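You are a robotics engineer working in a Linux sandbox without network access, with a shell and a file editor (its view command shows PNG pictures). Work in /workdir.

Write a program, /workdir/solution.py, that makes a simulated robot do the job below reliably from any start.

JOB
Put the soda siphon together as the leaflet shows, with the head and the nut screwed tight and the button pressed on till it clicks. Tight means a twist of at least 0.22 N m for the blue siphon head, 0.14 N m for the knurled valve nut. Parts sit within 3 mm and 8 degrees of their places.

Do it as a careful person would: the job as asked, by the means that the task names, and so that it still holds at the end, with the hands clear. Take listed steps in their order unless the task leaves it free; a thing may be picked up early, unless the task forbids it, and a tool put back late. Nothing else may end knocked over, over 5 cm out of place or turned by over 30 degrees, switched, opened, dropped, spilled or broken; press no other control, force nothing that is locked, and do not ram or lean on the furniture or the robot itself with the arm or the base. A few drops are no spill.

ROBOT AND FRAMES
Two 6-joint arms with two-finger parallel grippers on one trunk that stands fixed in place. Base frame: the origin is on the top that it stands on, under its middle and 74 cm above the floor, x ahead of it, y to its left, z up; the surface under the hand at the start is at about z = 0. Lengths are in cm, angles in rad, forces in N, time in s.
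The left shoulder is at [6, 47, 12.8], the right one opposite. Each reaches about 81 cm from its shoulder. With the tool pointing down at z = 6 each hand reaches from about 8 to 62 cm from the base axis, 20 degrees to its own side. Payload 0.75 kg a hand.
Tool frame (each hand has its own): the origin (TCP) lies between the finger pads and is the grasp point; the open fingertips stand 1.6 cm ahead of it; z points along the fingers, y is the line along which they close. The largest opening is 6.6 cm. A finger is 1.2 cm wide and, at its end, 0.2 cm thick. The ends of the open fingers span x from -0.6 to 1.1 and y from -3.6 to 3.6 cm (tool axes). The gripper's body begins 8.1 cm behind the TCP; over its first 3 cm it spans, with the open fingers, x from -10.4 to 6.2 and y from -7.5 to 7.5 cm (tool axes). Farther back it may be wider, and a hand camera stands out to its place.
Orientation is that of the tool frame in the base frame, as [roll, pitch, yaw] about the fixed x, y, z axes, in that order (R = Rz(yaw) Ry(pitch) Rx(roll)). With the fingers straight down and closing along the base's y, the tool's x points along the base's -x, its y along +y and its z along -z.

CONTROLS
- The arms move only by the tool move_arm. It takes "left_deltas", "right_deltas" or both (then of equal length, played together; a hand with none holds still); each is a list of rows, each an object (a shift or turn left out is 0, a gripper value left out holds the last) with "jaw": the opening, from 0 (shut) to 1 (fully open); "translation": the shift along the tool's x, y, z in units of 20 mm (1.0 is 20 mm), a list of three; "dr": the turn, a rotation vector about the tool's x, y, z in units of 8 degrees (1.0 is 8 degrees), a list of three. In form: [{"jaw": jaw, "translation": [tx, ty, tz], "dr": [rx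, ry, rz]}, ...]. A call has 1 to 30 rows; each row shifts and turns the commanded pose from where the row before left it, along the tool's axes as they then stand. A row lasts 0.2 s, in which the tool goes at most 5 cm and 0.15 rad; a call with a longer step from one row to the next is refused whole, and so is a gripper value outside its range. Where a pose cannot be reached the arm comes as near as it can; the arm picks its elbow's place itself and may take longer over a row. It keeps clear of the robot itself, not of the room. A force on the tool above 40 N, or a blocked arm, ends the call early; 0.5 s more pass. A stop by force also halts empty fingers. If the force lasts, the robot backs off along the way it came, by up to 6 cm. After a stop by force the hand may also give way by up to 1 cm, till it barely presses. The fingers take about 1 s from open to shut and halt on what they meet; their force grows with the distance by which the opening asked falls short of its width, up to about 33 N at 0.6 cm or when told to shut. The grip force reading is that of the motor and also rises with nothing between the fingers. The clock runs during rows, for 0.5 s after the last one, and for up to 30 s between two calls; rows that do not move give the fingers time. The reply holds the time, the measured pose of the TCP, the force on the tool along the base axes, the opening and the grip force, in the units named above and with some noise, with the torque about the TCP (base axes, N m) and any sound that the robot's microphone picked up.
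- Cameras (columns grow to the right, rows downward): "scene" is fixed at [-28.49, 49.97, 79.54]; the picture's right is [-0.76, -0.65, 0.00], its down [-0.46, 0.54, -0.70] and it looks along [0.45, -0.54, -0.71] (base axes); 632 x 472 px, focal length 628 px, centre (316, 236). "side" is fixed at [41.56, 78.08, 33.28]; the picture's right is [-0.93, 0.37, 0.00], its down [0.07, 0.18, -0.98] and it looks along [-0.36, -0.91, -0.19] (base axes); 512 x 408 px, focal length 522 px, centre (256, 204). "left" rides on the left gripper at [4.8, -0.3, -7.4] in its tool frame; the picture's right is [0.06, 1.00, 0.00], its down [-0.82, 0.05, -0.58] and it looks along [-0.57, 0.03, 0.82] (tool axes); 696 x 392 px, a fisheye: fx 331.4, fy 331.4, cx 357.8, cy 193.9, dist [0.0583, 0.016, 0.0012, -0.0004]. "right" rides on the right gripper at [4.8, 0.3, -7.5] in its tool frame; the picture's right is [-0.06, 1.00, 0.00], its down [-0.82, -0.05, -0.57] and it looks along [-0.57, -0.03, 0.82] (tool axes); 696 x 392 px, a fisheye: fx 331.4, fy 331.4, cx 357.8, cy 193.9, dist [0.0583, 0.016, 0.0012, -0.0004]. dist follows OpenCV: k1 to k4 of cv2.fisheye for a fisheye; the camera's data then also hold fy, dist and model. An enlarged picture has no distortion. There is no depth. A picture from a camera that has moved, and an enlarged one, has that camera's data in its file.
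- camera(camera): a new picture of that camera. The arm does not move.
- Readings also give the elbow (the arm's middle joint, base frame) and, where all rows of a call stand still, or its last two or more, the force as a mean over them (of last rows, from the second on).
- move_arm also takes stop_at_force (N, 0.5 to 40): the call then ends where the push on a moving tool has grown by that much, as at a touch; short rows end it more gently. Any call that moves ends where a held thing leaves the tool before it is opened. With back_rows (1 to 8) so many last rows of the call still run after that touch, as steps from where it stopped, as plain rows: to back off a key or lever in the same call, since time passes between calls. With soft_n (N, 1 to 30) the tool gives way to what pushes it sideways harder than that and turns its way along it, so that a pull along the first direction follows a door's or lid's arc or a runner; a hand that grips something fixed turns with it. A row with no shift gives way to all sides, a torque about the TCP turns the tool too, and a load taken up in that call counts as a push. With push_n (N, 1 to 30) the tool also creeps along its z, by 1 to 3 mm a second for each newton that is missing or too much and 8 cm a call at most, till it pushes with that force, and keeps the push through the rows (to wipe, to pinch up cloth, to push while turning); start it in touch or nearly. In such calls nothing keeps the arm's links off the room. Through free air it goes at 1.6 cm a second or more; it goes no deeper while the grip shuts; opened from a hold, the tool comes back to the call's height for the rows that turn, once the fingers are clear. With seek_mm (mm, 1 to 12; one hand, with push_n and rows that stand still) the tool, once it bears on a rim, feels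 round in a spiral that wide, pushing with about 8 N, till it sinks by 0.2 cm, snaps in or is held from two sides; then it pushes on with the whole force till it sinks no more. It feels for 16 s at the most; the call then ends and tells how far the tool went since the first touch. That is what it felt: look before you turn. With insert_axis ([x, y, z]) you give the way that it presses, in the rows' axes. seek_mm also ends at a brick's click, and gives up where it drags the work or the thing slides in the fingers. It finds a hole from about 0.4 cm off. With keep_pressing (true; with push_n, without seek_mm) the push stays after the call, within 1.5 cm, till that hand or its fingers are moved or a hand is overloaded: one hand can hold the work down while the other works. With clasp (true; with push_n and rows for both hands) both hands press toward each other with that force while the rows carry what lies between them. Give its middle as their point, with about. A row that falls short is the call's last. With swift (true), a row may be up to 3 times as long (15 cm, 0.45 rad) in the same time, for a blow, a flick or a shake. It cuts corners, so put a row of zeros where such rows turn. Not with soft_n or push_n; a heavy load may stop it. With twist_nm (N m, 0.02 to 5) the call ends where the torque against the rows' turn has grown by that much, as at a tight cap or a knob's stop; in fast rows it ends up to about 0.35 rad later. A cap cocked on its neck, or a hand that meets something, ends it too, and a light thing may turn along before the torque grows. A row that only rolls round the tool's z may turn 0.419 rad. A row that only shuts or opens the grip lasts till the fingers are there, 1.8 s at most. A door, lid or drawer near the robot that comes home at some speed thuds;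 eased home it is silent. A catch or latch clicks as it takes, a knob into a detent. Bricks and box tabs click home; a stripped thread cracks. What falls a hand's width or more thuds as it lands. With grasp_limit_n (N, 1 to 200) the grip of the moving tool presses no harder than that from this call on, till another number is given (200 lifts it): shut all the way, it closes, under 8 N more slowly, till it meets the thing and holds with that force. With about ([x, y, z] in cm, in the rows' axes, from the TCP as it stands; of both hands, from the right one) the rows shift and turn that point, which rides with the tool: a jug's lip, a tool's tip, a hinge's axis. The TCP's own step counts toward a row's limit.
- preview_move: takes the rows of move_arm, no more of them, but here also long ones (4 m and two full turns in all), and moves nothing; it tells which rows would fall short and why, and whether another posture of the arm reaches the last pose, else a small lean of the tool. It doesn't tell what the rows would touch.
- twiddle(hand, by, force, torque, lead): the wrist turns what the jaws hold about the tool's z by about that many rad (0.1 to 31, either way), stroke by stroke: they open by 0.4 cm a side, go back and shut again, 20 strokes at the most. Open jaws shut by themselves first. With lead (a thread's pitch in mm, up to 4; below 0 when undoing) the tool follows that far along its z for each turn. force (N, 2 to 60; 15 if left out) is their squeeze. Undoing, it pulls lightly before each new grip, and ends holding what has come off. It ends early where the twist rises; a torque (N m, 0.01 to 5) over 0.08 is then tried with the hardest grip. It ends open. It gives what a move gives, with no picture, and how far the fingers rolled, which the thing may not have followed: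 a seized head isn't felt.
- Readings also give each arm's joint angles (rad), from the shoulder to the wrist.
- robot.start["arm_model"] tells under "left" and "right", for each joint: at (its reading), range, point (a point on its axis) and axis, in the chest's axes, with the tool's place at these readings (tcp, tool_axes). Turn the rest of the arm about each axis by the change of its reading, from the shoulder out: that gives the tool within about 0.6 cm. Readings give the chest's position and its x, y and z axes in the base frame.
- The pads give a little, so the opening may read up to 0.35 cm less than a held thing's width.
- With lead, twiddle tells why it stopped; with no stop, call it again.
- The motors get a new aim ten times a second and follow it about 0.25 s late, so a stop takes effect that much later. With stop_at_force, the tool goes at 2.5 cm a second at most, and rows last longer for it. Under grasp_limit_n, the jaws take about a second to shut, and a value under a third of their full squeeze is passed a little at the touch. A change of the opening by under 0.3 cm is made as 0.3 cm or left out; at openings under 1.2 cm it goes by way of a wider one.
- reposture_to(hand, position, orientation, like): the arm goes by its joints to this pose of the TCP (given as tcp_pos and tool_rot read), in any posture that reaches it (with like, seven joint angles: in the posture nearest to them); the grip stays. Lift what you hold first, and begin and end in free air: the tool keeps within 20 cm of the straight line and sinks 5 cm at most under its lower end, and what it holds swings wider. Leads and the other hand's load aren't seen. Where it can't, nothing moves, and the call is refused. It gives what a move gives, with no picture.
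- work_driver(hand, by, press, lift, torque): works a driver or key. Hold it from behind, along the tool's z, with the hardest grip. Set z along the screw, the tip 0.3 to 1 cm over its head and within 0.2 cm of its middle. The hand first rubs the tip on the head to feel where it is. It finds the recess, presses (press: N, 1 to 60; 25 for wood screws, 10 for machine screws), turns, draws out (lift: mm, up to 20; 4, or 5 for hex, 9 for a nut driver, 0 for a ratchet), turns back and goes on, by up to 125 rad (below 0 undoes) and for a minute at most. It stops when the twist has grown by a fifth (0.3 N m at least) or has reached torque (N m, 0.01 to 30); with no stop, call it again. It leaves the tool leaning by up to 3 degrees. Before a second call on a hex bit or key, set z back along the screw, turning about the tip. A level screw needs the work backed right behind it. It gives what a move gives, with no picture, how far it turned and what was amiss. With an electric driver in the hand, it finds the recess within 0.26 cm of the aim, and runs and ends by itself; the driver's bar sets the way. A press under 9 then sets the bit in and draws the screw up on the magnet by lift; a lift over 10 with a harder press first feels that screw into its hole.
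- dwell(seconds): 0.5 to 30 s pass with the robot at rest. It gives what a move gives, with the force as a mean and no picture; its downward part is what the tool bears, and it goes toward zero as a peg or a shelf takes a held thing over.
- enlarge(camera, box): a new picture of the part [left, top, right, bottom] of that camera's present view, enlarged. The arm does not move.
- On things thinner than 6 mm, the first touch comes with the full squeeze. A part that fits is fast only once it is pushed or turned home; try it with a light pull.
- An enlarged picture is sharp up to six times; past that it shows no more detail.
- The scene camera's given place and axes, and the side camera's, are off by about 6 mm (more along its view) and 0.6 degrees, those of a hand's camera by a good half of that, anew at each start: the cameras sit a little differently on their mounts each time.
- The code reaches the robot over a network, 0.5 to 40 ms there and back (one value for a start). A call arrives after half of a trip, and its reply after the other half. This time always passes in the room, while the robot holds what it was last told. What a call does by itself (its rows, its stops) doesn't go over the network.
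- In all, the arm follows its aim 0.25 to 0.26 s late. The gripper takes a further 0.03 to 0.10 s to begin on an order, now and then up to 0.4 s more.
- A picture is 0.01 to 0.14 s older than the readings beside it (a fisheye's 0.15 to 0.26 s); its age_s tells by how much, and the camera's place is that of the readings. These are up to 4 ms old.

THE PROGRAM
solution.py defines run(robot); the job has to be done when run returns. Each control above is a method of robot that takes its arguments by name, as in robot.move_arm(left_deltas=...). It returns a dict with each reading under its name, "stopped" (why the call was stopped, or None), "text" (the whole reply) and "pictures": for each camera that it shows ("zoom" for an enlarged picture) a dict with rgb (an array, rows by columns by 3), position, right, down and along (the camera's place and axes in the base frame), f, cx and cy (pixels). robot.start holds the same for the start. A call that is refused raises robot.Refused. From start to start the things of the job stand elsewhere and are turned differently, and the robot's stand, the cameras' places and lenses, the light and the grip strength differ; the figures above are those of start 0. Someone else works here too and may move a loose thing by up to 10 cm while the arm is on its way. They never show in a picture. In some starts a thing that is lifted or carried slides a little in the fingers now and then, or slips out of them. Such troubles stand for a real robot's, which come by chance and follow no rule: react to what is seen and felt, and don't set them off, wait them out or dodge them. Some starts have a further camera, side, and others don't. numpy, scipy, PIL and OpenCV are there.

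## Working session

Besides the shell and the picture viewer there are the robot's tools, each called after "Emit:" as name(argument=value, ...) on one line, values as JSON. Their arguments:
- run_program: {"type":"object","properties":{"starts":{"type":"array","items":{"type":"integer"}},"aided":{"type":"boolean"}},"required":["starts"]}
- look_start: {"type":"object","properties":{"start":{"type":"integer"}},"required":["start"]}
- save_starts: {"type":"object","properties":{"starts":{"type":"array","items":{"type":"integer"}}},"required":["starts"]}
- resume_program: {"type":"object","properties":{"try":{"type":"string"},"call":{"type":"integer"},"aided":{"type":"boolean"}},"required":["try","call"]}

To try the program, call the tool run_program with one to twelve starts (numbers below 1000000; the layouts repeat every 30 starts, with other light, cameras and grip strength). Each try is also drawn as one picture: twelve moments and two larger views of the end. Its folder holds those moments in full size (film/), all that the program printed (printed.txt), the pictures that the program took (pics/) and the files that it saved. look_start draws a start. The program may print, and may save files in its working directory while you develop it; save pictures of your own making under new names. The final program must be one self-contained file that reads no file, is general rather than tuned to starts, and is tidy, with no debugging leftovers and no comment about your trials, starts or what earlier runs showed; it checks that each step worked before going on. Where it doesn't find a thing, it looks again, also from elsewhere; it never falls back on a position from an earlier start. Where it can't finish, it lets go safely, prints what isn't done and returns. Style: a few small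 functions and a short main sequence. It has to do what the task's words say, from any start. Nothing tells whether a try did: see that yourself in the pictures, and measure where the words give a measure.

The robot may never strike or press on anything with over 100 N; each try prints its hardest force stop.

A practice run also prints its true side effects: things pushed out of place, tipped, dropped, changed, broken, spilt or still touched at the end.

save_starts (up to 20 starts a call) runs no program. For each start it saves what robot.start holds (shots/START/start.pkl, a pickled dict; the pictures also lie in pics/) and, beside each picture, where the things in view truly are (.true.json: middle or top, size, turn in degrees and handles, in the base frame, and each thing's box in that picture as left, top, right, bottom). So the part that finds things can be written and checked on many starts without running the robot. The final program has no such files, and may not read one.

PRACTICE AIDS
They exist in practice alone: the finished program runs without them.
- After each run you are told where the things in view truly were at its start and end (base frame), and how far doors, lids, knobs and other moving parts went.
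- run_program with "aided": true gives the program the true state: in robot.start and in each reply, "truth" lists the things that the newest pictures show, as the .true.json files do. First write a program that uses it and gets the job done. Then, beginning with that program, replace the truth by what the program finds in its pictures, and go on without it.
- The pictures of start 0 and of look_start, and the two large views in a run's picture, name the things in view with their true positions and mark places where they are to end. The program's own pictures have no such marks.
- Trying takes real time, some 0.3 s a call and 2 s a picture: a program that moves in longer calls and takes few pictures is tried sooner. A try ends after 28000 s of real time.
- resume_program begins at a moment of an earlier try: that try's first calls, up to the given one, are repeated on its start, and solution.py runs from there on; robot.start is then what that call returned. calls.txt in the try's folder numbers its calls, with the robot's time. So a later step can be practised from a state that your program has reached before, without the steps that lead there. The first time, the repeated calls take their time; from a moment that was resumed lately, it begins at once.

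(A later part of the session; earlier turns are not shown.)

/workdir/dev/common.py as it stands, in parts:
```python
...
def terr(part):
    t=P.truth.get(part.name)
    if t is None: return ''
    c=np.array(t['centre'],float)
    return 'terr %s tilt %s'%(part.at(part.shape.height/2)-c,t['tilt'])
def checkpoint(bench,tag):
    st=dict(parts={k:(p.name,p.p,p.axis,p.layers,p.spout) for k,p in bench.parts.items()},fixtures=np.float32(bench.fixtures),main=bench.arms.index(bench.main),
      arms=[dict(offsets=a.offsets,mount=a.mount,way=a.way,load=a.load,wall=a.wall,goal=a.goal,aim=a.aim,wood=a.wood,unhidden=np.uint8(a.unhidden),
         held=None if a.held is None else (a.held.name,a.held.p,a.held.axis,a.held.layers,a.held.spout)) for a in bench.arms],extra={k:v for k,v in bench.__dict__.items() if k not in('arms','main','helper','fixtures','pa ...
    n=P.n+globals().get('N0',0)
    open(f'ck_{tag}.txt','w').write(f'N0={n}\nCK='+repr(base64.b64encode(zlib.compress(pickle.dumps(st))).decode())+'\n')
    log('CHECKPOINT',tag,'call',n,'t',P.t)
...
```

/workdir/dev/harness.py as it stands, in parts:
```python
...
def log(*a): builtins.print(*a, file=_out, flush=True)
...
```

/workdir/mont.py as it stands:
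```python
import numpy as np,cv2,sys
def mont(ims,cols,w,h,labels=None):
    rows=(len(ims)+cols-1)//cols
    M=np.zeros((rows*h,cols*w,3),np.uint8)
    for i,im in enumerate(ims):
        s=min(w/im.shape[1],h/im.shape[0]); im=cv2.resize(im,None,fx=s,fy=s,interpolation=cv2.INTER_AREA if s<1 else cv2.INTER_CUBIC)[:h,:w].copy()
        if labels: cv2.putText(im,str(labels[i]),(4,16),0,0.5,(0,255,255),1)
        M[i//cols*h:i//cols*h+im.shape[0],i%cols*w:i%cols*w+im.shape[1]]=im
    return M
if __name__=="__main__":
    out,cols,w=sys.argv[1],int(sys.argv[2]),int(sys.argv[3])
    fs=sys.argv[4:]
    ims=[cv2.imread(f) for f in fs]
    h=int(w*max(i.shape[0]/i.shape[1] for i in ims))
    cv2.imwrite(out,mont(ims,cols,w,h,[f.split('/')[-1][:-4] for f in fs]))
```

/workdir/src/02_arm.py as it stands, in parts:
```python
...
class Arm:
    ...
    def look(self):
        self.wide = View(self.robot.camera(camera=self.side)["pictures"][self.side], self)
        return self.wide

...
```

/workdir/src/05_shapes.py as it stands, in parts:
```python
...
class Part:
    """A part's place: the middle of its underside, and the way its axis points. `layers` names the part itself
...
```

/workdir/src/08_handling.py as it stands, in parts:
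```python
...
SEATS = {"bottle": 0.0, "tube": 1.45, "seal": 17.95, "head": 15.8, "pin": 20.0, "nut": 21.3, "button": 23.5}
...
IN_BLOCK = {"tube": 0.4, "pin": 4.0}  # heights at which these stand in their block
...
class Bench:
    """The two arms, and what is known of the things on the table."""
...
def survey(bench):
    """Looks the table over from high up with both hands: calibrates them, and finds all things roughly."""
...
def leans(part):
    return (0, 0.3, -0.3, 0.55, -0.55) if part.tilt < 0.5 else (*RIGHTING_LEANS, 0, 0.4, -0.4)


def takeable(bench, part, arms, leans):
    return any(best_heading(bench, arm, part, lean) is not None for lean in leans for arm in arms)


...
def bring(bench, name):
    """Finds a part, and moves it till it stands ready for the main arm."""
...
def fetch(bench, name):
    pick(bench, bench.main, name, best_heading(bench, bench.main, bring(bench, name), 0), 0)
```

```bash
cd /workdir && cat src/07_routes.py src/08_handling.py
```

```text
# ---------------------------------------------------------------- keeping clear of things

def balls_along(start, end, radius, spacing=2.5):
    points = np.linspace(start, end, int(np.linalg.norm(np.subtract(end, start)) / spacing) + 2)
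    return np.c_[points, np.full(len(points), radius)]


MAST = np.vstack([[0, 0, 2.5, 5.7], [0, 0, 6.5, 4.5], balls_along((0, 0, 8), (-14, 0, 50), 2.5)])
PLINTHS = np.array([[p[0], p[1], z, 6.8] for p in SHOULDER.values() for z in (3.0, 10.0)])
FINGER_BOXES = np.array([[(-0.6, -0.7, 0.0), (1.0, 0.7, 1.6)], [(-1.5, -2.0, -2.5), (1.9, 2.0, 0.0)],
                         [(-2.7, -3.5, -8.1), (2.7, 3.5, -2.5)]])  # tool frame, with the fingers shut
BODY_BOXES = np.array([[(-4, -7.5, -11.5), (4, 7.5, -8.1)], [(-4, -4, -23), (4, 4, -8.1)],
                       [(0, -1.7, -9.5), (6.4, 1.7, -6.2)], [(-10.4, -3, -14), (0, 3, -8.1)],
                       [(-13, -3, -15), (0, 3, -10.5)]])
HAND_BOXES = np.vstack([FINGER_BOXES + np.array([[0, -OPEN / 2, 0], [0, OPEN / 2, 0]]), BODY_BOXES])
HAND_MIDDLES, HAND_HALVES = HAND_BOXES.mean(axis=1), np.diff(HAND_BOXES, axis=1)[:, 0] / 2


def arm_balls(arm):
    p, R, joints, _ = chain(arm.side, arm.q)
    return np.vstack([balls_along(joints[1], joints[2], 5, 4), balls_along(joints[2], joints[3], 5, 4),
                      balls_along(joints[3], p, 5, 4), [*(p + R @ [-2, 0, -11]), 11]])


def leaflet_balls(views):
    """Balls over what hides the wood at the table's far and near side, taken to slope up like the leaflet."""
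    plan = Plan(1.0, (-22, -42), (58, 42))
    seen, wood = sum(view.sample(np.dstack([view.arm.unhidden, view.arm.unhidden * colour(view, "wood")]),
                                 plan.level(0.0)) for view in views).transpose(2, 0, 1)
    covered = ndimage.binary_opening(wood < 0.2 * seen + 0.01, np.ones((14, 4)))
    depth = np.cumsum(covered & (plan.x > 24), axis=1) + np.cumsum((covered & (plan.x < -6))[:, ::-1], axis=1)[:, ::-1]
    height = np.minimum(1.4 * ndimage.maximum_filter(depth, (3, 1)), 28)
    tops = np.stack([plan.x, plan.y, height - 1.5], axis=-1)[::2][height[::2] > 0]
    tops = tops[np.abs(tops[:, 0] - 15) < 40]
    return np.c_[tops, np.full(len(tops), 1.2)]


def segment_distance(points, start, end):
    along = np.clip((points - start) @ (end - start) / np.sum((end - start) ** 2), 0, 1)
    return np.linalg.norm(points - start - along[:, None] * (end - start), axis=1)


def clearance(arm, q, balls, held=None):
    """The least gap from the arm, and the part in its hand, to the balls, the table and the wall."""
    if q is None:
        return -np.inf
    p, R, joints, _ = chain(arm.side, q)
    balls = balls[np.linalg.norm(balls[:, :3] - (p + joints[3]) / 2, axis=1) < 32]
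    local = (balls[:, :3] - p) @ R
    gaps = np.linalg.norm(np.maximum(np.abs(local[:, None] - HAND_MIDDLES) - HAND_HALVES, 0), axis=-1).min(axis=1)
    gaps = np.minimum(gaps, segment_distance(balls[:, :3], joints[2], joints[3]) - 4)
    if held is not None:
        radius, height = held.polar(local)
        widest = 6.0 if held.name == "head" else held.shape.radius
        beyond = np.maximum([radius - widest, np.abs(height - held.height / 2) - held.height / 2], 0)
        gaps = np.minimum(gaps, np.hypot(*beyond) + 0.7)
    table = (p[2] + HAND_MIDDLES @ R[2] - HAND_HALVES @ np.abs(R[2]))[2:].min()
    wall = arm.wall - max(abs(joints[2, 1]) + 3, abs(joints[3, 1]) + 7, abs(p[1]) + 10)
    return min((gaps - balls[:, 3]).min(initial=9), table, wall)


def leg(side, start, end, speed):
    """Joint angles, row by row, from one stance to another; None if the joints don't allow it."""
    change = end - start
    length = np.linalg.norm([change[0] * max(start[1], end[1]), change[1], change[2]])
    path = []
    for f in eased(max(length / (0.2 * speed), np.hypot(change[0] + change[3], change[4]) / 0.12)):
        q = inverse(side, *stance_pose(side, start + change * f))
        if not within_limits(q) or q[4] < 0.2 or path and np.abs(q - path[-1]).max() > 0.4:
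            return None
        path.append(q)
    return path


def raised(side, numbers, z):
    """The stance at least z high, drawn in as far as that needs."""
    numbers = np.array([*numbers[:2], max(z, numbers[2]), *numbers[3:]])
    while numbers[1] > 15 and posture(side, *stance_pose(side, numbers)) is None:
        numbers[1] -= 2
    return numbers


def detours(side, start, end):
    """Lists of stances to pass on the way, the more direct ones first."""
    random = np.random.default_rng(0)
    yield []
    for z in np.arange(min(start[2], end[2]) + 3, 44, 3):
        up, over = raised(side, start, z), raised(side, end, z)
        yield from ([raised(side, (start + end) / 2, z)], [up], [over], [up, over])
        for _ in range(12):
            aside = raised(side, start + (end - start) * random.random(5) + random.normal(0, [0.2, 8, 0, 0, 0]), z)
            yield from ([aside], [up, aside, over])


def route(arm, p, R, balls, speed):
    """Joint angles, row by row, that take the tool to a pose and keep clear of the balls."""
    side = arm.side
    start, end = stance(side, *forward(side, arm.goal)), stance(side, p, R)
    ends = [clearance(arm, q, balls, arm.held) for q in (arm.goal, inverse(side, p, R))]
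    for margin in (2.0, 1.0, 0.3):
        for stops in detours(side, start, end):
            stops = [start, *stops, end]
            legs = [leg(side, a, b, speed) for a, b in zip(stops, stops[1:]) if np.abs(a - b).max() > 1e-6]
            if None in legs:
                continue
            path = sum(legs, [])
            needs = np.minimum(margin, np.minimum(ends[0] - 0.2 + 0.15 * np.arange(len(path)),
                                                  ends[1] - 0.2 + 0.15 * np.arange(len(path))[::-1]))
            if all(clearance(arm, q, balls, arm.held) > need for q, need in zip(path, needs)):
                return path
    raise Trouble(f"the {side} arm has no clear way to {np.round(p, 1)}")
# ---------------------------------------------------------------- looking, picking up and putting down

SEATS = {"bottle": 0.0, "tube": 1.45, "seal": 17.95, "head": 15.8, "pin": 20.0, "nut": 21.3, "button": 23.5}
GRIP_HEIGHT = {"bottle": 16.2, "tube": 17.2, "seal": 0.72, "head": 1.35, "pin": 3.7, "nut": 0.95, "button": 0.95}
GRIP_WIDTH = {"bottle": 3.5, "tube": 1.2, "seal": 3.0, "head": 4.8, "pin": 0.6, "nut": 3.1, "button": 2.6}
GRIP_FORCE = {"seal": 8}
PADS = np.array([0.2, 0.0, 1.0])  # where a part is gripped, tool frame
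IN_BLOCK = {"tube": 0.4, "pin": 4.0}  # heights at which these stand in their block
LYING = {"head": (1.83, 3.1), "nut": (1.57, 1.56), "button": (1.57, 1.3)}  # tilt, and height of the underside's middle
RIGHTING_LEANS = (-0.72, 0.92)  # as far as the tool can lean close above the table
GOOD_FIT = 0.45


class Bench:
    """The two arms, and what is known of the things on the table."""

    def __init__(self, robot):
        self.arms = [Arm(robot, side) for side in SHOULDER]
        self.main, self.helper = self.arms
        self.fixtures = np.vstack([MAST, PLINTHS])
        self.parts = {}

    def other(self, arm):
        return self.arms[1 - self.arms.index(arm)]

    def balls(self, without=None):
        return np.vstack([self.fixtures] + [part.balls() for name, part in self.parts.items() if name != without])

    def park(self, arm):
        if np.abs(arm.goal - PARK).max() > 0.01:
            arm.follow(route(arm, *forward(arm.side, PARK), np.vstack([self.balls(), arm_balls(self.other(arm))]), 14))

    def travel(self, arm, p, R, speed=14):
        self.park(self.other(arm))
        arm.follow(route(arm, p, R, np.vstack([self.balls(), arm_balls(self.other(arm))]), speed) or [arm.goal])
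        arm.send([arm.aim])


def survey(bench):
    """Looks the table over from high up with both hands: calibrates them, and finds all things roughly."""
    views = []
    for arm in bench.arms:
        arm.follow(arm.swing_path(arm.goal, PARK))
    for arm in bench.arms:
        for q in SURVEY:
            arm.follow(arm.swing_path(arm.goal, q))
            arm.send([arm.aim])
            views.append(arm.look())
        arm.follow(arm.swing_path(arm.goal, PARK))
        learn_colours(arm, views[-len(SURVEY):])
    calibrate(bench.arms, views)
    spot_parts(bench, views, LOOKS)
    tube, pin = bench.parts["tube"].p, bench.parts["pin"].p
    bench.fixtures = np.vstack([MAST, PLINTHS, leaflet_balls(views), balls_along(at_height(tube, 2), at_height(pin, 2), 3.4)])
    bench.main, bench.helper = sorted(bench.arms, key=lambda arm: apart(SHOULDER[arm.side], tube))
    bench.main.wall = np.inf


def spot_parts(bench, views, names):
    """Notes the likeliest place of each of these parts, where none of the others stands."""
    found = []
    for name in names:
        places = [place for place, _ in likely_places(views, LOOKS[name], Plan(0.5, (-10, -42), (46, 42)), 4)
                  if all(apart(place, part.p) > part.shape.radius + SHAPES[name].radius for part in found)]
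        if not places:
            raise Trouble(f"the {name} is not to be seen")
        bench.parts[name] = Part(name, at_height(places[0], IN_BLOCK.get(name, 0.0)))
        found.append(bench.parts[name])


def resting_poses(part, place):
    """The ways in which a part may stand or lie at a place."""
    name = part.name
    yield Part(name, at_height(place, IN_BLOCK.get(name, 0.0)), layers=part.layers)
    if name in ("nut", "button"):
        yield Part(name, at_height(place, part.height), -UP)
    if name in LYING:
        tilt, z = LYING[name]
        for heading in np.arange(12) * np.pi / 6:
            axis = about_z(heading) @ about_y(tilt) @ UP
            yield Part(name, at_height(place - 0.42 * part.height * axis, z), axis)


def focus(part):
    """The point to enlarge round, and how widely."""
    if part.name in ("bottle", "tube"):
        return part.at(part.height - 2), 7.0
    return part.middle, 2.5 + 1.3 * max(part.height, 2 * part.shape.radius)


def refit(view, part, blockers, shift=0.5, swivel=0.1):
    """Fits a part that rests somewhere near where it is thought to."""
    lying = 0.5 < part.tilt < 2.6
    return fit(view, part, loose([shift, shift, 0.15], [0.02, 0.02, swivel] if lying else 0.0), blockers)


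def find_spout(view, part):
    """The way the head's spout points: that in which the picture is the most like steel."""
    ways = circle(part.axis, 72)
    lines = np.array([part.spout_line(way) for way in ways])
    steel = view.sample(colour(view, "pale") * view.arm.unhidden, lines).mean(axis=1) * (lines[..., 2].min(axis=1) > 0)
    return ways[np.argmax(ndimage.gaussian_filter1d(steel, 1.5, mode="wrap"))]


def viewpoints(bench, point):
    """Poses from which a hand looks down on a point from a little way off, the easier ones first."""
    options, balls = [], bench.balls()
    for arm, swivel, lean, distance in itertools.product(bench.arms, np.arange(-3, 4) * 0.8, (0, -0.4, 0.4), (11, 16)):
        R = pointing(bearing(point - SHOULDER[arm.side]) + swivel, lean)
        p = point - R @ [-0.2 * distance, 0, distance]
        sight = segment_distance(balls[:, :3], p + R @ [4.8, 0, -7.4], point) - balls[:, 3]
        hidden = (sight < 1.5) & (np.hypot(*(balls[:, :2] - point[:2]).T) > 5)
        if arm.held is None and not hidden.any() and clearance(arm, posture(arm.side, p, R), balls) > 2:
            effort = abs(swivel) / 2 + 2 * abs(lean) + distance / 10 + max(apart(point, SHOULDER[arm.side]) - 45, 0) / 5
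            options.append((effort + 0.5 * (arm is bench.helper), arm, p, R))
    return [option[1:] for option in sorted(options, key=lambda option: option[0])]


def find(bench, name):
    """Looks closely at where a part was last seen, and round about; notes how it stands or lies there."""
    known = bench.parts[name]
    for arm, p, R in viewpoints(bench, focus(known)[0])[:9:4]:
        bench.travel(arm, p, R)
        wide = arm.look()
        near = Plan(0.4, known.middle[:2] - 14, known.middle[:2] + 14)
        others = [Fingers(arm)] + [part for part in bench.parts.values() if part is not known]
        places = [place for place, likeness in likely_places([wide], LOOKS[name], near, 2) if likeness > 0.03]
        for place in [known.middle] + places:
            guesses = list(resting_poses(known, place))
            view = arm.zoom(*focus(guesses[0]))
            if view is None:
                continue
            part = max((refit(view, guess, others, 0.7, 0.2) for guess in guesses), key=lambda part: part.quality)
            log("find", name, P.n, place, part.p, part.axis, round(part.quality, 2), terr(part))
            if part.quality > GOOD_FIT:
                if name == "head":
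                    part.spout = find_spout(wide, part)
                bench.parts[name] = part
                return part
    raise Trouble(f"the {name} is not where it was")


def grip_pose(part, heading, lean):
    R = pointing(heading, lean)
    point = part.at(GRIP_HEIGHT[part.name])
    if part.tilt < 0.5:
        point = point + 0.6 * (np.cos(lean) + abs(np.sin(lean)) - 1) * UP
    return point - R @ PADS, R


def standoff(part):
    """From how far back along the fingers a part is approached."""
    return 8.5 if part.name == "head" else 5.0


def best_heading(bench, arm, part, lean):
    """The heading in which the arm best takes a part at this lean; None if there is no room for any."""
    outward, balls, options = bearing(part.p - SHOULDER[arm.side]), bench.balls(without=part.name), []
    if part.tilt < 0.5:
        headings = [heading for heading in outward + np.arange(-12, 13) * 0.235
                    if part.spout is None or abs(pointing(heading)[:, 1] @ part.spout) < 0.4]
    else:
        headings = [bearing(part.axis) + turn for turn in (0, np.pi) if lean * np.cos(turn) <= 0]
    for heading in headings:
        p, R = grip_pose(part, heading, lean)
        gap = min(clearance(arm, posture(arm.side, p + shift, R), balls)
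                  for shift in (0, 3 * UP, -standoff(part) / 2 * R[:, 2], -standoff(part) * R[:, 2]))
        if gap > 0.6:
            options.append((min(gap, 2.5) - 0.3 * abs(wrap(heading - outward)), heading))
    return max(options)[1] if options else None


def in_hand(part, p, R):
    return part.moved(R.T, -R.T @ p)


def upright_lean(held):
    """The lean of the tool at which the part in it is upright."""
    return np.arctan2(-held.axis[0], -held.axis[2])


def pick(bench, arm, name, heading, lean):
    part = bench.parts[name]
    p, R = grip_pose(part, heading, lean)
    bench.travel(arm, p - standoff(part) * R[:, 2], R)
    seen = refit(arm.zoom(*focus(part)), part, [Fingers(arm)], 0.4)
    log("pick", name, P.n, arm.side, round(heading, 2), lean, seen.p, seen.p - part.p, round(seen.quality, 2), terr(seen))
    if seen.quality < GOOD_FIT:
        raise Trouble(f"the {name} is no longer where it was")
    p, R = grip_pose(seen, heading + (wrap(bearing(seen.axis) - bearing(part.axis)) if part.tilt > 0.5 else 0), lean)
    arm.line(p - (standoff(part) - 2) * R[:, 2], R)
    arm.line(p, R, speed=4)
    arm.settle(0.12, 3)
    show(arm, "at grip")
    held = in_hand(seen, *arm.pose)
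    if abs(arm.jaws(0, GRIP_FORCE.get(name, 200)) - GRIP_WIDTH[name]) > 0.45:
        raise Trouble(f"the fingers missed the {name}")
    show(arm, "gripped")
    arm.held = held.moved(np.eye(3), [0, -held.at(GRIP_HEIGHT[name])[1], 0])
    arm.load = 5.5 if name == "bottle" else 0.0
    del bench.parts[name]
    arm.line(p + (6.5 if name == "tube" else 3.0) * UP, speed=4)
    show(arm, "lifted")


def let_go(arm):
    arm.load, arm.held = 0.0, None
    arm.jaws(OPEN)


def settled(part):
    """The part as it comes to rest when let go on the table."""
    spout = None if part.spout is None else unit(part.spout * [1, 1, 0])
    return part if part.tilt > 0.5 else Part(part.name, at_height(part.p, 0), UP, part.layers, spout)


def put(bench, arm, p, R):
    held = arm.held
    bench.travel(arm, p + 3 * UP, R, speed=10)
    arm.line(p + 0.5 * UP, speed=4)
    arm.load = 0.0
    arm.line(p - 0.15 * UP, speed=3)
    show(arm, "put")
    part = held.moved(*arm.pose[::-1])
    let_go(arm)
    bench.parts[held.name] = settled(part)
    arm.line(p - standoff(held) * R[:, 2])


def leans(part):
    return (0, 0.3, -0.3, 0.55, -0.55) if part.tilt < 0.5 else (*RIGHTING_LEANS, 0, 0.4, -0.4)


def takeable(bench, part, arms, leans):
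    return any(best_heading(bench, arm, part, lean) is not None for lean in leans for arm in arms)


def ready(bench, part):
    """Whether the main arm can work on a part from above where it is. The bottle has to leave room
    for the hand to turn over it, and for all other parts to be taken even once it is fully built up."""
    if part.tilt > 0.5 or not takeable(bench, part, [bench.main], [0]):
        return False
    if part.name != "bottle":
        return True
    if not 25 < apart(part.p, SHOULDER[bench.main.side]) < 39.5 or apart(part.p, (-3, 0)) < 16.5:
        return False
    trial = copy.copy(bench)
    trial.parts = dict(bench.parts, bottle=Part("bottle", part.p, layers=SEATS))
    return all(takeable(trial, other, *(([bench.main], [0]) if name in IN_BLOCK else (bench.arms, leans(other))))
               for name, other in bench.parts.items() if name != "bottle")


def spot_faults(bench, part, spots):
    """How ill each spot suits a part: by crowding, by lying off the main arm's best range, and by being far."""
    balls = bench.balls(without=part.name)
    balls = balls[balls[:, 2] - balls[:, 3] < 6]
    room = (np.linalg.norm(spots[:, None, :2] - balls[:, :2], axis=-1) - balls[:, 3]).min(axis=1)
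    reach, way, middle = (np.linalg.norm((spots - point)[:, :2], axis=1)
                          for point in (SHOULDER[bench.main.side], part.p, [17, 0, 0]))
    if part.name == "bottle":
        faults = np.maximum(11 - room, 0) + np.maximum(np.abs(reach - 33) - 4, 0) + 0.6 * np.maximum(19 - middle, 0)
        return faults + 0.05 * way + 100 * (room < 6.3)
    needed = 6.5 if part.name == "head" else 4.0
    return np.maximum(needed + 3 - room, 0) + np.maximum(np.abs(reach - 38) - 10, 0) + 0.2 * way + 100 * (room < needed)


def setting_poses(bench, arm, held, spot, lean):
    """The poses in which the arm has room to set what it holds down on a spot, at this lean."""
    balls = bench.balls(without=held.name)
    for swivel in sorted(np.arange(-5, 6) * 0.5, key=abs):
        R = pointing(bearing(spot - SHOULDER[arm.side]) + swivel, lean)
        turned = held.moved(R, 0)
        p = at_height(spot - turned.middle, -turned.lowest)
        if all(clearance(arm, posture(arm.side, p + shift, R), balls) > 1
               for shift in (0, 3 * UP, -standoff(held) * R[:, 2])):
            yield p, R


def best_move(bench, part):
    """The best way to set a part down so that it is ready, or nearer to being so: the arm, its grip and last pose."""
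    spots = Plan(1.5, (2, -36), (28, 37)).level(0.0).reshape(-1, 3)
    faults, best, tested = spot_faults(bench, part, spots), (np.inf,), {}
    for lean, arm in itertools.product(leans(part), bench.arms):
        heading = best_heading(bench, arm, part, lean)
        if heading is None:
            continue
        held = in_hand(part, *grip_pose(part, heading, lean))
        end_lean = np.clip(upright_lean(held), *RIGHTING_LEANS)
        lying = abs(end_lean - upright_lean(held)) > 0.25
        reach = np.linalg.norm((spots - SHOULDER[arm.side])[:, :2], axis=1)
        costs = faults + np.maximum(reach - 47, 0) + 3 * abs(lean) + 40 * lying
        for k in np.argsort(costs)[:60]:
            if costs[k] >= best[0]:
                break
            for p, R in itertools.islice(setting_poses(bench, arm, held, spots[k], lean if lying else end_lean), 1 + 10 * lying):
                if lying:
                    good = takeable(bench, held.moved(R, p), bench.arms, RIGHTING_LEANS)
                else:
                    good = tested[k] = tested[k] if k in tested else ready(bench, settled(held.moved(R, p)))
                cost = costs[k] + (0 if good else 20 + 20 * (apart(spots[k], part.middle) < 5))
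                best = min(best, (cost, arm, (heading, lean), (p, R)), key=lambda move: move[0])
    if len(best) == 1:
        raise Trouble(f"neither arm has room to move the {part.name}")
    return best[1:]


def bring(bench, name):
    """Finds a part, and moves it till it stands ready for the main arm."""
    for _ in range(5):
        part = find(bench, name)
        if ready(bench, part):
            return part
        arm, grip, pose = best_move(bench, part)
        log("move", name, arm.side, grip, pose[0], stance(arm.side, *pose))
        pick(bench, arm, name, *grip)
        put(bench, arm, *pose)
    raise Trouble(f"the {name} can't be brought to the main arm")


def fetch(bench, name):
    pick(bench, bench.main, name, best_heading(bench, bench.main, bring(bench, name), 0), 0)
```

```bash
cd /workdir && cat b.sh dev/harness.py dev/common.py off.py t7.py
```

```text
#!/bin/bash
# dev build: src/0*.py + harness + experiment
cd /workdir; cat src/[0-8]*.py dev/harness.py "$@" > solution.py; python3 -m py_compile solution.py


# ---- DEV HARNESS
import builtins, pickle, time, traceback
_out = open('out.txt', 'w')
np.set_printoptions(precision=2, suppress=True, linewidth=200)
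def log(*a): builtins.print(*a, file=_out, flush=True)
class Proxy:
    def __init__(s, robot):
        s._r = robot; s.start = robot.start; s.Refused = robot.Refused; s.log = [('start', {}, dict(robot.start))]; s.n = 0; s.truth = {}; s.t = 0
        s._t(robot.start)
    def _t(s, r):
        for t in r.get('truth') or []: s.truth[t['name'].split()[-1]] = t
        s.t = r.get('time_s', s.t)
    def __getattr__(s, name):
        f = getattr(s._r, name)
        def g(**k):
            s.n += 1
            try: r = f(**k)
            except s.Refused as e:
                log(f'[{s.n}] REFUSED', name, e); raise
            r2 = dict(r)
            if r.get('pictures'): r2['pictures'] = {c: {a: b for a, b in p.items() if a != 'rgb'} for c, p in r['pictures'].items()}
            s.log.append((name, dict(k, n=s.n), r2)); s._t(r)
            if r.get('stopped'): log(f'[{s.n}] STOPPED', r['stopped'])
            for l in r['text'].split('\n'):
                if 'sound' in l.lower() or 'heard' in l.lower(): log(f'[{s.n}] SOUND', l)
            return r
        return g
def run(robot):
    global P
    P = Proxy(robot); t0 = time.time()
    try: experiment(P)
    except Exception: log(traceback.format_exc()); builtins.print(traceback.format_exc()[-600:])
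    finally:
        pickle.dump(P.log, open('log.pkl', 'wb')); log('wall %.0f s cpu %.0f s' % (time.time() - t0, time.process_time()))
def show(arm, tag=''):
    p, R = arm.pose; pg, Rg = forward(arm.side, arm.goal)
    log(f'[{P.n}]', tag, 'p', p, 'e', p - pg, 'er', np.degrees(turn_vector(R @ Rg.T)), 'lag', np.round((arm.aim - arm.q) * 1000).astype(int), 'F', arm.reply[arm.side + '_force'], 'M', arm.reply[arm.side + '_moment'], 'o', arm.opening, arm.reply[arm.side + '_gripper_force'])
import base64, zlib
def T(name): return np.array(P.truth[name]['centre'],float)
def terr(part):
    t=P.truth.get(part.name)
    if t is None: return ''
    c=np.array(t['centre'],float)
    return 'terr %s tilt %s'%(part.at(part.shape.height/2)-c,t['tilt'])
def checkpoint(bench,tag):
    st=dict(parts={k:(p.name,p.p,p.axis,p.layers,p.spout) for k,p in bench.parts.items()},fixtures=np.float32(bench.fixtures),main=bench.arms.index(bench.main),
      arms=[dict(offsets=a.offsets,mount=a.mount,way=a.way,load=a.load,wall=a.wall,goal=a.goal,aim=a.aim,wood=a.wood,unhidden=np.uint8(a.unhidden),
         held=None if a.held is None else (a.held.name,a.held.p,a.held.axis,a.held.layers,a.held.spout)) for a in bench.arms],extra={k:v for k,v in bench.__dict__.items() if k not in('arms','main','helper','fixtures','parts')})
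    n=P.n+globals().get('N0',0)
    open(f'ck_{tag}.txt','w').write(f'N0={n}\nCK='+repr(base64.b64encode(zlib.compress(pickle.dumps(st))).decode())+'\n')
    log('CHECKPOINT',tag,'call',n,'t',P.t)
def restore(robot):
    st=pickle.loads(zlib.decompress(base64.b64decode(CK)))
    rp=Arm.reposture; Arm.reposture=lambda s,aim:None
    b=Bench(robot); Arm.reposture=rp
    b.parts={k:Part(*v) for k,v in st['parts'].items()}; b.fixtures=np.float64(st['fixtures']); b.main=b.arms[st['main']]; b.helper=b.other(b.main); b.__dict__.update(st['extra'])
    for a,d in zip(b.arms,st['arms']):
        a.__dict__.update(d); a.unhidden=np.float32(a.unhidden); a.held=None if d['held'] is None else Part(*d['held']); a.look()
    return b
# offline helpers
import glob,pickle,sys,time,json,os
for f in sorted(glob.glob('/workdir/src/[0-8]*.py')): exec(compile(open(f).read(),f,'exec'))
np.set_printoptions(precision=2,suppress=True,linewidth=200)
from mont import mont
class FakeArm(Arm):
    def __init__(s,side):
        s.side=side;s.offsets=np.zeros(6);s.mount=np.zeros(6);s.aim=s.goal=np.zeros(6);s.load=0;s.held=None;s.wall=54.5;s.way=np.zeros(6)
def load(run,arms=None):
    "all pictures of a run as Views (attribute n = call number)"
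    log=pickle.load(open(run+'/log.pkl','rb'));arms=arms or [FakeArm('left'),FakeArm('right')];views=[];truth={};files=[f for f in sorted(glob.glob(run+'/pics/*.png'),key=lambda f:int(os.path.basename(f).split('_')[0])) if not os.path.basename(f).startswith('000_')]
    files=files[len(files)-sum(n in('camera','enlarge') for n,_,_ in log):]
    for i,(name,k,r) in enumerate(log):
        if 'left_tcp_pos' in r:
            for a in arms: a.note(r)
        for t in r.get('truth') or []: truth[t['name'].split()[-1]]=t
        if name in('camera','enlarge'):
            c='zoom' if name=='enlarge' else k['camera'];p=dict(r['pictures'][c])
            f=files.pop(0);assert f.endswith(c+'.png'),(f,c)
            if 'rgb' not in p: p['rgb']=cv2.imread(f)[...,::-1].copy()
            arm={'left':arms[0],'right':arms[1]}.get(k['camera'])
            v=View(p,arm);v.n=k.get('n',i);v.file=f;v.cam=k['camera'];v.truth=dict(truth);v.opening=arm.opening if arm else None;views.append(v)
    return arms,views,truth
def draw(v,parts,blockers=(),im=None,col=(0,255,0)):
    im=np.ascontiguousarray(np.clip(255*(v.rgb[...,::-1]/255.)**.8,0,255).astype(np.uint8)) if im is None else im
    for p in parts:
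        pts,_=p.edges(v,[b for b in list(blockers)+list(parts) if b is not p])
        for u in v.project(pts): cv2.circle(im,(int(round(u[0]*4)),int(round(u[1]*4))),5,col,-1,cv2.LINE_AA,2)
    return im
def calarms(f):
    d={};exec(open(f).read(),d);arms=[FakeArm('left'),FakeArm('right')]
    for a,(o,m) in zip(arms,d['CAL']): a.offsets=np.array(o);a.mount=np.array(m)
    return arms
def loadcal(run):
    arms=[FakeArm('left'),FakeArm('right')]
    cal=eval([l for l in open(run+'/out.txt') if l.startswith('CAL')][0][4:])
    for a,(o,m) in zip(arms,cal): a.offsets=np.array(o);a.mount=np.array(m)
    return load(run,arms)
# offline planning test
from off import *
def log(*a): print(*a)
for run in sorted(glob.glob('runs/012_*')):
  arms,views,truth=loadcal(run)
  for k in (0,1): learn_colours(arms[k],views[8*k:8*k+8])
  b=Bench.__new__(Bench); b.arms=arms; b.parts={}; spot_parts(b,views,LOOKS)
  tube,pin=b.parts['tube'].p,b.parts['pin'].p
  b.fixtures=np.vstack([MAST, PLINTHS, leaflet_balls(views), balls_along(at_height(tube, 2), at_height(pin, 2), 3.4)])
  b.main,b.helper=sorted(b.arms, key=lambda arm: apart(SHOULDER[arm.side], tube)); b.main.wall=np.inf
  ax=about_z(np.radians(truth['head']['yaw']-92))@about_y(1.83)@UP
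  b.parts['head']=Part('head',at_height(b.parts['head'].p-2.8*ax,3.1),ax,spout=unit(np.cross(UP,ax)))
  t0=time.time();s=run[-2:]
  def do(name,arm,grip,pose):
      part=b.parts[name]; gp=grip_pose(part,*grip); held=in_hand(part,*gp)
      arm.goal=PARK; route(arm,gp[0]-standoff(part)*gp[1][:,2],gp[1],b.balls(),14)
      del b.parts[name]; arm.goal=inverse(arm.side,gp[0]+3*UP,gp[1]); arm.held=held
      path=route(arm,pose[0]+3*UP,pose[1],b.balls(),10); arm.held=None
      zmax=max(held.moved(*forward(arm.side,q)[::-1]).lowest for q in path or [arm.goal])
      part=held.moved(pose[1],pose[0]); b.parts[name]=part if part.tilt>.5 else Part(name,at_height(part.p,0),UP,None,part.spout)
      return f" {name[:4]}:{'M' if arm is b.main else 'H'}{grip[1]:.1f}>({part.p[0]:.0f},{part.p[1]:.0f}){'L' if part.tilt>.5 else ''}z{zmax:.0f}"
  try:
    for name in SEATS:
      for _ in range(4):
        part=b.parts[name]
        if not viewpoints(b,focus(part)[0]): s+=' NOVIEW'
        if ready(b,part): break
        s+=do(name,*best_move(b,part))
      else: s+=' FAIL'
      if name=='bottle': s+=' r%.0f'%apart(part.p,SHOULDER[b.main.side]); continue
      b.parts['bottle'].layers[name]=SEATS[name]; del b.parts[name]
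  except Trouble as e: s+=' '+str(e)
  print(s,'| %.0fs'%(time.time()-t0),flush=True)
```

```bash
cd /workdir && python3 - <<'E'
s=open('src/08_handling.py').read()
old=s[s.index('    trial = copy.copy(bench)'):s.index('def spot_faults')]
new='''    trial = copy.copy(bench)
    trial.parts = dict(bench.parts, bottle=Part("bottle", part.p))
    for name in [name for name in SEATS if name in bench.parts][1:]:
        other = trial.parts[name]
        if not takeable(trial, other, *(([bench.main], [0]) if name in IN_BLOCK else (bench.arms, leans(other)))):
            return False
        trial.parts["bottle"].layers[trial.parts.pop(name).name] = SEATS[name]
    return True


'''
s=s.replace(old,new).replace('''for the hand to turn over it, and for all other parts to be taken even once it is fully built up."""''','''for the hand to turn over it, and for each other part to be taken when its turn comes."""''')
open('src/08_handling.py','w').write(s)
E
time python3 t7.py
```

```text
32 bott:M0.0>(18,-20)z3 r30 seal:M0.6>(11,-8)z9 head:M-0.7>(18,-2)z6 nut:H0.0>(14,0)z3 butt:H0.0>(14,0)z3 | 2s
33 bott:M0.3>(5,16)z6 r31 head:H0.0>(13,-2)Lz6 head:M-0.7>(16,2)z3 nut:H0.0>(14,0)z3 butt:H0.3>(14,0)z3 | 1s
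35 bott:H0.3>(28,6)z3 bott:M0.3>(28,-27)z3 r29 head:H-0.7>(20,-1)z3 butt:H0.0>(14,0)z3 | 1s
37 bott:M0.0>(6,16)z3 r31 seal:M0.3>(28,16)z6 head:H0.0>(13,-2)Lz3 head:M-0.7>(16,2)z5 nut:H0.0>(12,0)z6 butt:H0.0>(14,0)z3 | 1s
43 r39 head:H0.0>(15,3)Lz3 head:M-0.7>(22,-3)z5 nut:H0.0>(12,0)z6 butt:H0.0>(14,0)z3 | 1s
46 bott:M0.0>(2,18)z6 r29 seal:M0.6>(10,9)z3 head:M0.9>(16,2)z3 nut:H0.3>(12,0)z3 butt:H0.3>(12,0)z6 | 2s
48 bott:M0.0>(22,-22)z3 r29 head:H-0.7>(16,0)z3 butt:H0.3>(12,-0)z3 | 1s
52 bott:H-0.3>(12,-10)z9 r37 head:H0.0>(14,4)Lz6 head:M-0.7>(26,-5)z6 nut:H0.3>(20,0)z6 butt:H0.0>(20,0)z3 | 2s
53 bott:M0.6>(6,16)z6 r31 head:H0.9>(13,3)z9 | 1s
55 bott:M0.0>(2,18)z9 r29 head:M0.0>(24,5)Lz3 head:M-0.7>(25,5)z3 nut:M-0.6>(10,9)z3 | 1s
57 bott:H0.6>(10,12)z9 r35 head:M-0.7>(21,2)z6 nut:H0.0>(17,-2)z3 butt:H0.0>(17,-2)z3 | 2s
59 bott:M0.6>(2,18)z9 r29 head:H-0.7>(16,-0)z5 nut:H0.0>(12,0)z6 butt:H0.0>(14,0)z3 | 2s
real	0m44.143s
user	0m43.926s
sys	0m0.318s
```

```bash
cd /workdir && cat > dev/e20.py <<'E'
def experiment(robot):
    b=Bench(robot); survey(b); checkpoint(b,'survey')
    for n,p in b.parts.items(): log(n,p.p,terr(p))
    bring(b,'bottle'); checkpoint(b,'bottle')
    fetch(b,'tube'); checkpoint(b,'tube')
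    b.main.look()
E
./b.sh dev/common.py dev/e20.py
```

```text
(no output)
```

Emit:
run_program(starts=[48], aided=true)

```text
start 48: the program ran to its end; ended at 166 s after 92 calls; force stops 0; side effects: sif tube is still touched; picture: runs/013_start48/film.png
truly, at the start (base frame, cm): steel siphon bottle middle [15.3, -34.1, 8.8], turned -105.0 degrees; dip tube middle [4.0, -27.2, 9.2], turned 90.0 degrees; red neck seal middle [10.4, 6.4, 0.5], turned -7.0 degrees; brass valve pin middle [4.0, -20.8, 6.4], turned 90.0 degrees; blue siphon head middle [22.3, 23.2, 1.6], turned 24.0 degrees; knurled valve nut middle [24.5, -8.5, 0.9], turned 59.0 degrees; red thumb button middle [12.1, 27.0, 0.8], turned -118.0 degrees
truly, at the end (base frame, cm): steel siphon bottle middle [21.3, -22.5, 8.8], turned -100.0 degrees; dip tube middle [3.9, -27.2, 9.2], turned 84.0 degrees; red neck seal middle [10.4, 6.4, 0.5], turned -7.0 degrees; brass valve pin middle [4.0, -20.8, 6.4], turned 90.0 degrees; blue siphon head middle [22.3, 23.2, 1.6], turned 24.0 degrees; knurled valve nut middle [24.5, -8.5, 0.9], turned 59.0 degrees; red thumb button middle [12.1, 27.0, 0.8], turned -118.0 degrees; leaflet middle [-16.5, -7.9, 13.3], turned 92.0 degrees
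Traceback (most recent call last):
  File "solution.py", line 1273, in run
    try: experiment(P)
         ~~~~~~~~~~^^^
  File "solution.py", line 1306, in experiment
    fetch(b,'tube'); checkpoint(b,'tube')
    ~~~~~^^^^^^^^^^
  File "solution.py", line 1238, in fetch
    pick(bench, bench.main, name, best_heading(bench, bench.main, bring(bench, name), 0), 0)
    ~~~~^^^^^^^^^^^^^^^^^^^^^^^^^^^^^^^^^^^^^^^^^^^^^^^^^^^^^^^^^^^^^^^^^^^^^^^^^^^^^^^^^^^^
  File "solution.py", line 1110, in pick
    raise Trouble(f"the fingers missed the {name}")
<run_path>.Trouble: the fingers missed the tube
```

```bash
cd /workdir && cat runs/013_start48/out.txt; ls runs/013_start48 runs/013_start48/pics | tail -30
```

```text
CHECKPOINT survey call 58 t 109.9
head [20.5 23.   0. ] terr [-1.8 -0.2  1.7] tilt 105
bottle [ 15.5 -34.5   0. ] terr [ 0.2  -0.4  -0.05] tilt 0
tube [  4.5 -27.    0.4] terr [0.5 0.2 0. ] tilt 0
button [12. 27.  0.] terr [-0.1   0.    0.02] tilt 0
seal [10.5  6.   0. ] terr [ 0.1  -0.4  -0.05] tilt 0
pin [  4. -21.   4.] terr [ 0.   -0.2  -0.05] tilt 0
nut [24.5 -8.5  0. ] terr [ 0.    0.   -0.05] tilt 0
find bottle 63 [ 15.5  -34.5    8.75] [ 15.5  -34.03   0.06] [0. 0. 1.] 0.8 terr [0.2  0.07 0.01] tilt 0
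move bottle right (np.float64(0.9384504491779767), 0) [ 21.61 -22.33  17.2 ] [ 1.01 29.19 17.2   0.    0.  ]
pick bottle 66 right 0.94 0 [ 15.47 -34.06   0.06] [-0.03 -0.03  0.  ] 0.78 terr [0.17 0.04 0.01] tilt 0
[69] at grip p [ 15.64 -33.92  17.19] e [ 0.05 -0.02 -0.07] er [-0.25  0.15 -0.19] lag [ 0  4  3 -2 -7  2] F [-2.0, 0.3, 5.8] M [-0.18, 0.27, -0.04] o 6.59 0.1
[70] gripped p [ 15.69 -33.95  17.16] e [ 0.1  -0.05 -0.1 ] er [-0.35  0.21 -0.19] lag [ 3  2  3 -2 -7  5] F [-1.5, -1.3, 6.0] M [0.06, 0.25, 0.0] o 3.22 30.2
[71] lifted p [ 15.62 -33.82  20.5 ] e [0.02 0.08 0.24] er [-0.01 -0.12  0.14] lag [ -1 -21 -14  -1  -1   2] F [0.4, 3.5, -13.0] M [0.3, -0.32, -0.03] o 3.22 30.4
[75] put p [ 21.64 -22.29  17.14] e [0.03 0.04 0.09] er [-0.3   0.04  0.04] lag [  2  -4   9  -1 -13   2] F [4.2, 3.9, 12.9] M [-0.29, 0.62, 0.01] o 3.22 30.0
find bottle 81 [ 21.56 -22.48   8.75] [ 21.47 -22.4    0.01] [0. 0. 1.] 0.77 terr [ 0.17  0.1  -0.04] tilt 0
CHECKPOINT bottle call 81 t 152.9
find tube 85 [  4.5 -27.    9.2] [  4.1  -27.14   0.22] [0. 0. 1.] 0.71 terr [ 0.1   0.06 -0.18] tilt 0
pick tube 88 right 1.67 0 [  4.1  -27.16   0.21] [-0.   -0.03 -0.01] 0.72 terr [ 0.1   0.04 -0.19] tilt 0
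[91] at grip p [  4.1  -26.91  18.44] e [0.03 0.05 0.03] er [ 0.02 -0.11  0.11] lag [  2 -18   9  -1 -10   5] F [-1.9, 8.0, 5.7] M [-0.47, -0.16, 0.04] o 6.59 0.1
Traceback (most recent call last):
  File "solution.py", line 1273, in run
    try: experiment(P)
         ~~~~~~~~~~^^^
  File "solution.py", line 1306, in experiment
    fetch(b,'tube'); checkpoint(b,'tube')
    ~~~~~^^^^^^^^^^
  File "solution.py", line 1238, in fetch
    pick(bench, bench.main, name, best_heading(bench, bench.main, bring(bench, name), 0), 0)
    ~~~~^^^^^^^^^^^^^^^^^^^^^^^^^^^^^^^^^^^^^^^^^^^^^^^^^^^^^^^^^^^^^^^^^^^^^^^^^^^^^^^^^^^^
  File "solution.py", line 1110, in pick
    raise Trouble(f"the fingers missed the {name}")
<run_path>.Trouble: the fingers missed the tube

wall 189 s cpu 19 s
049_right.json
049_right.png
053_right.json
053_right.png
057_right.json
057_right.png
061_right.json
061_right.png
064_right.json
064_right.png
068_right.json
068_right.png
072_right.json
072_right.png
080_right.json
080_right.png
081_zoom.json
081_zoom.png
084_zoom.json
084_zoom.png
101_right.json
101_right.png
102_zoom.json
102_zoom.png
105_right.json
105_right.png
106_zoom.json
106_zoom.png
110_zoom.json
110_zoom.png
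```

View /workdir/runs/013_start48/film.png

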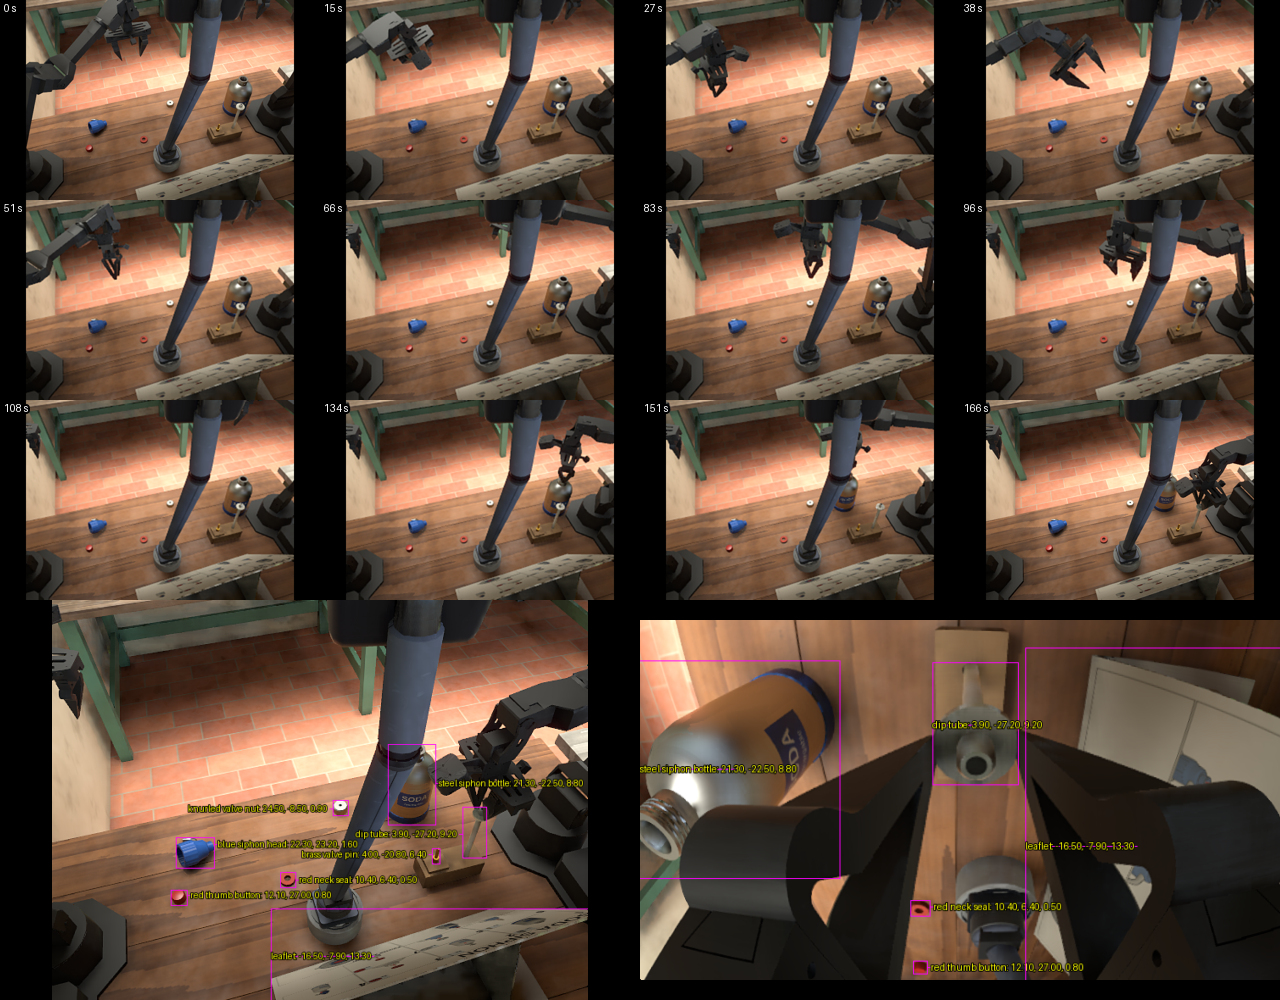

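```bash
cd /workdir && sed -n 78,95p runs/013_start48/calls.txt | cut -c1-150; python3 mont.py v/a.jpg 3 500 runs/013_start48/pics/{081_zoom,084_zoom,102_zoom,106_zoom,110_zoom,105_right}.png
```

```text
78 152.2 s move_arm
79 152.9 s move_arm
80 152.9 s camera
81 153.0 s enlarge
82 156.0 s move_arm
83 156.8 s move_arm
84 156.8 s camera
85 156.8 s enlarge
86 158.7 s move_arm
87 159.4 s move_arm
88 159.5 s enlarge
89 161.3 s move_arm
90 163.2 s move_arm
91 164.1 s move_arm
92 166.1 s move_arm
```

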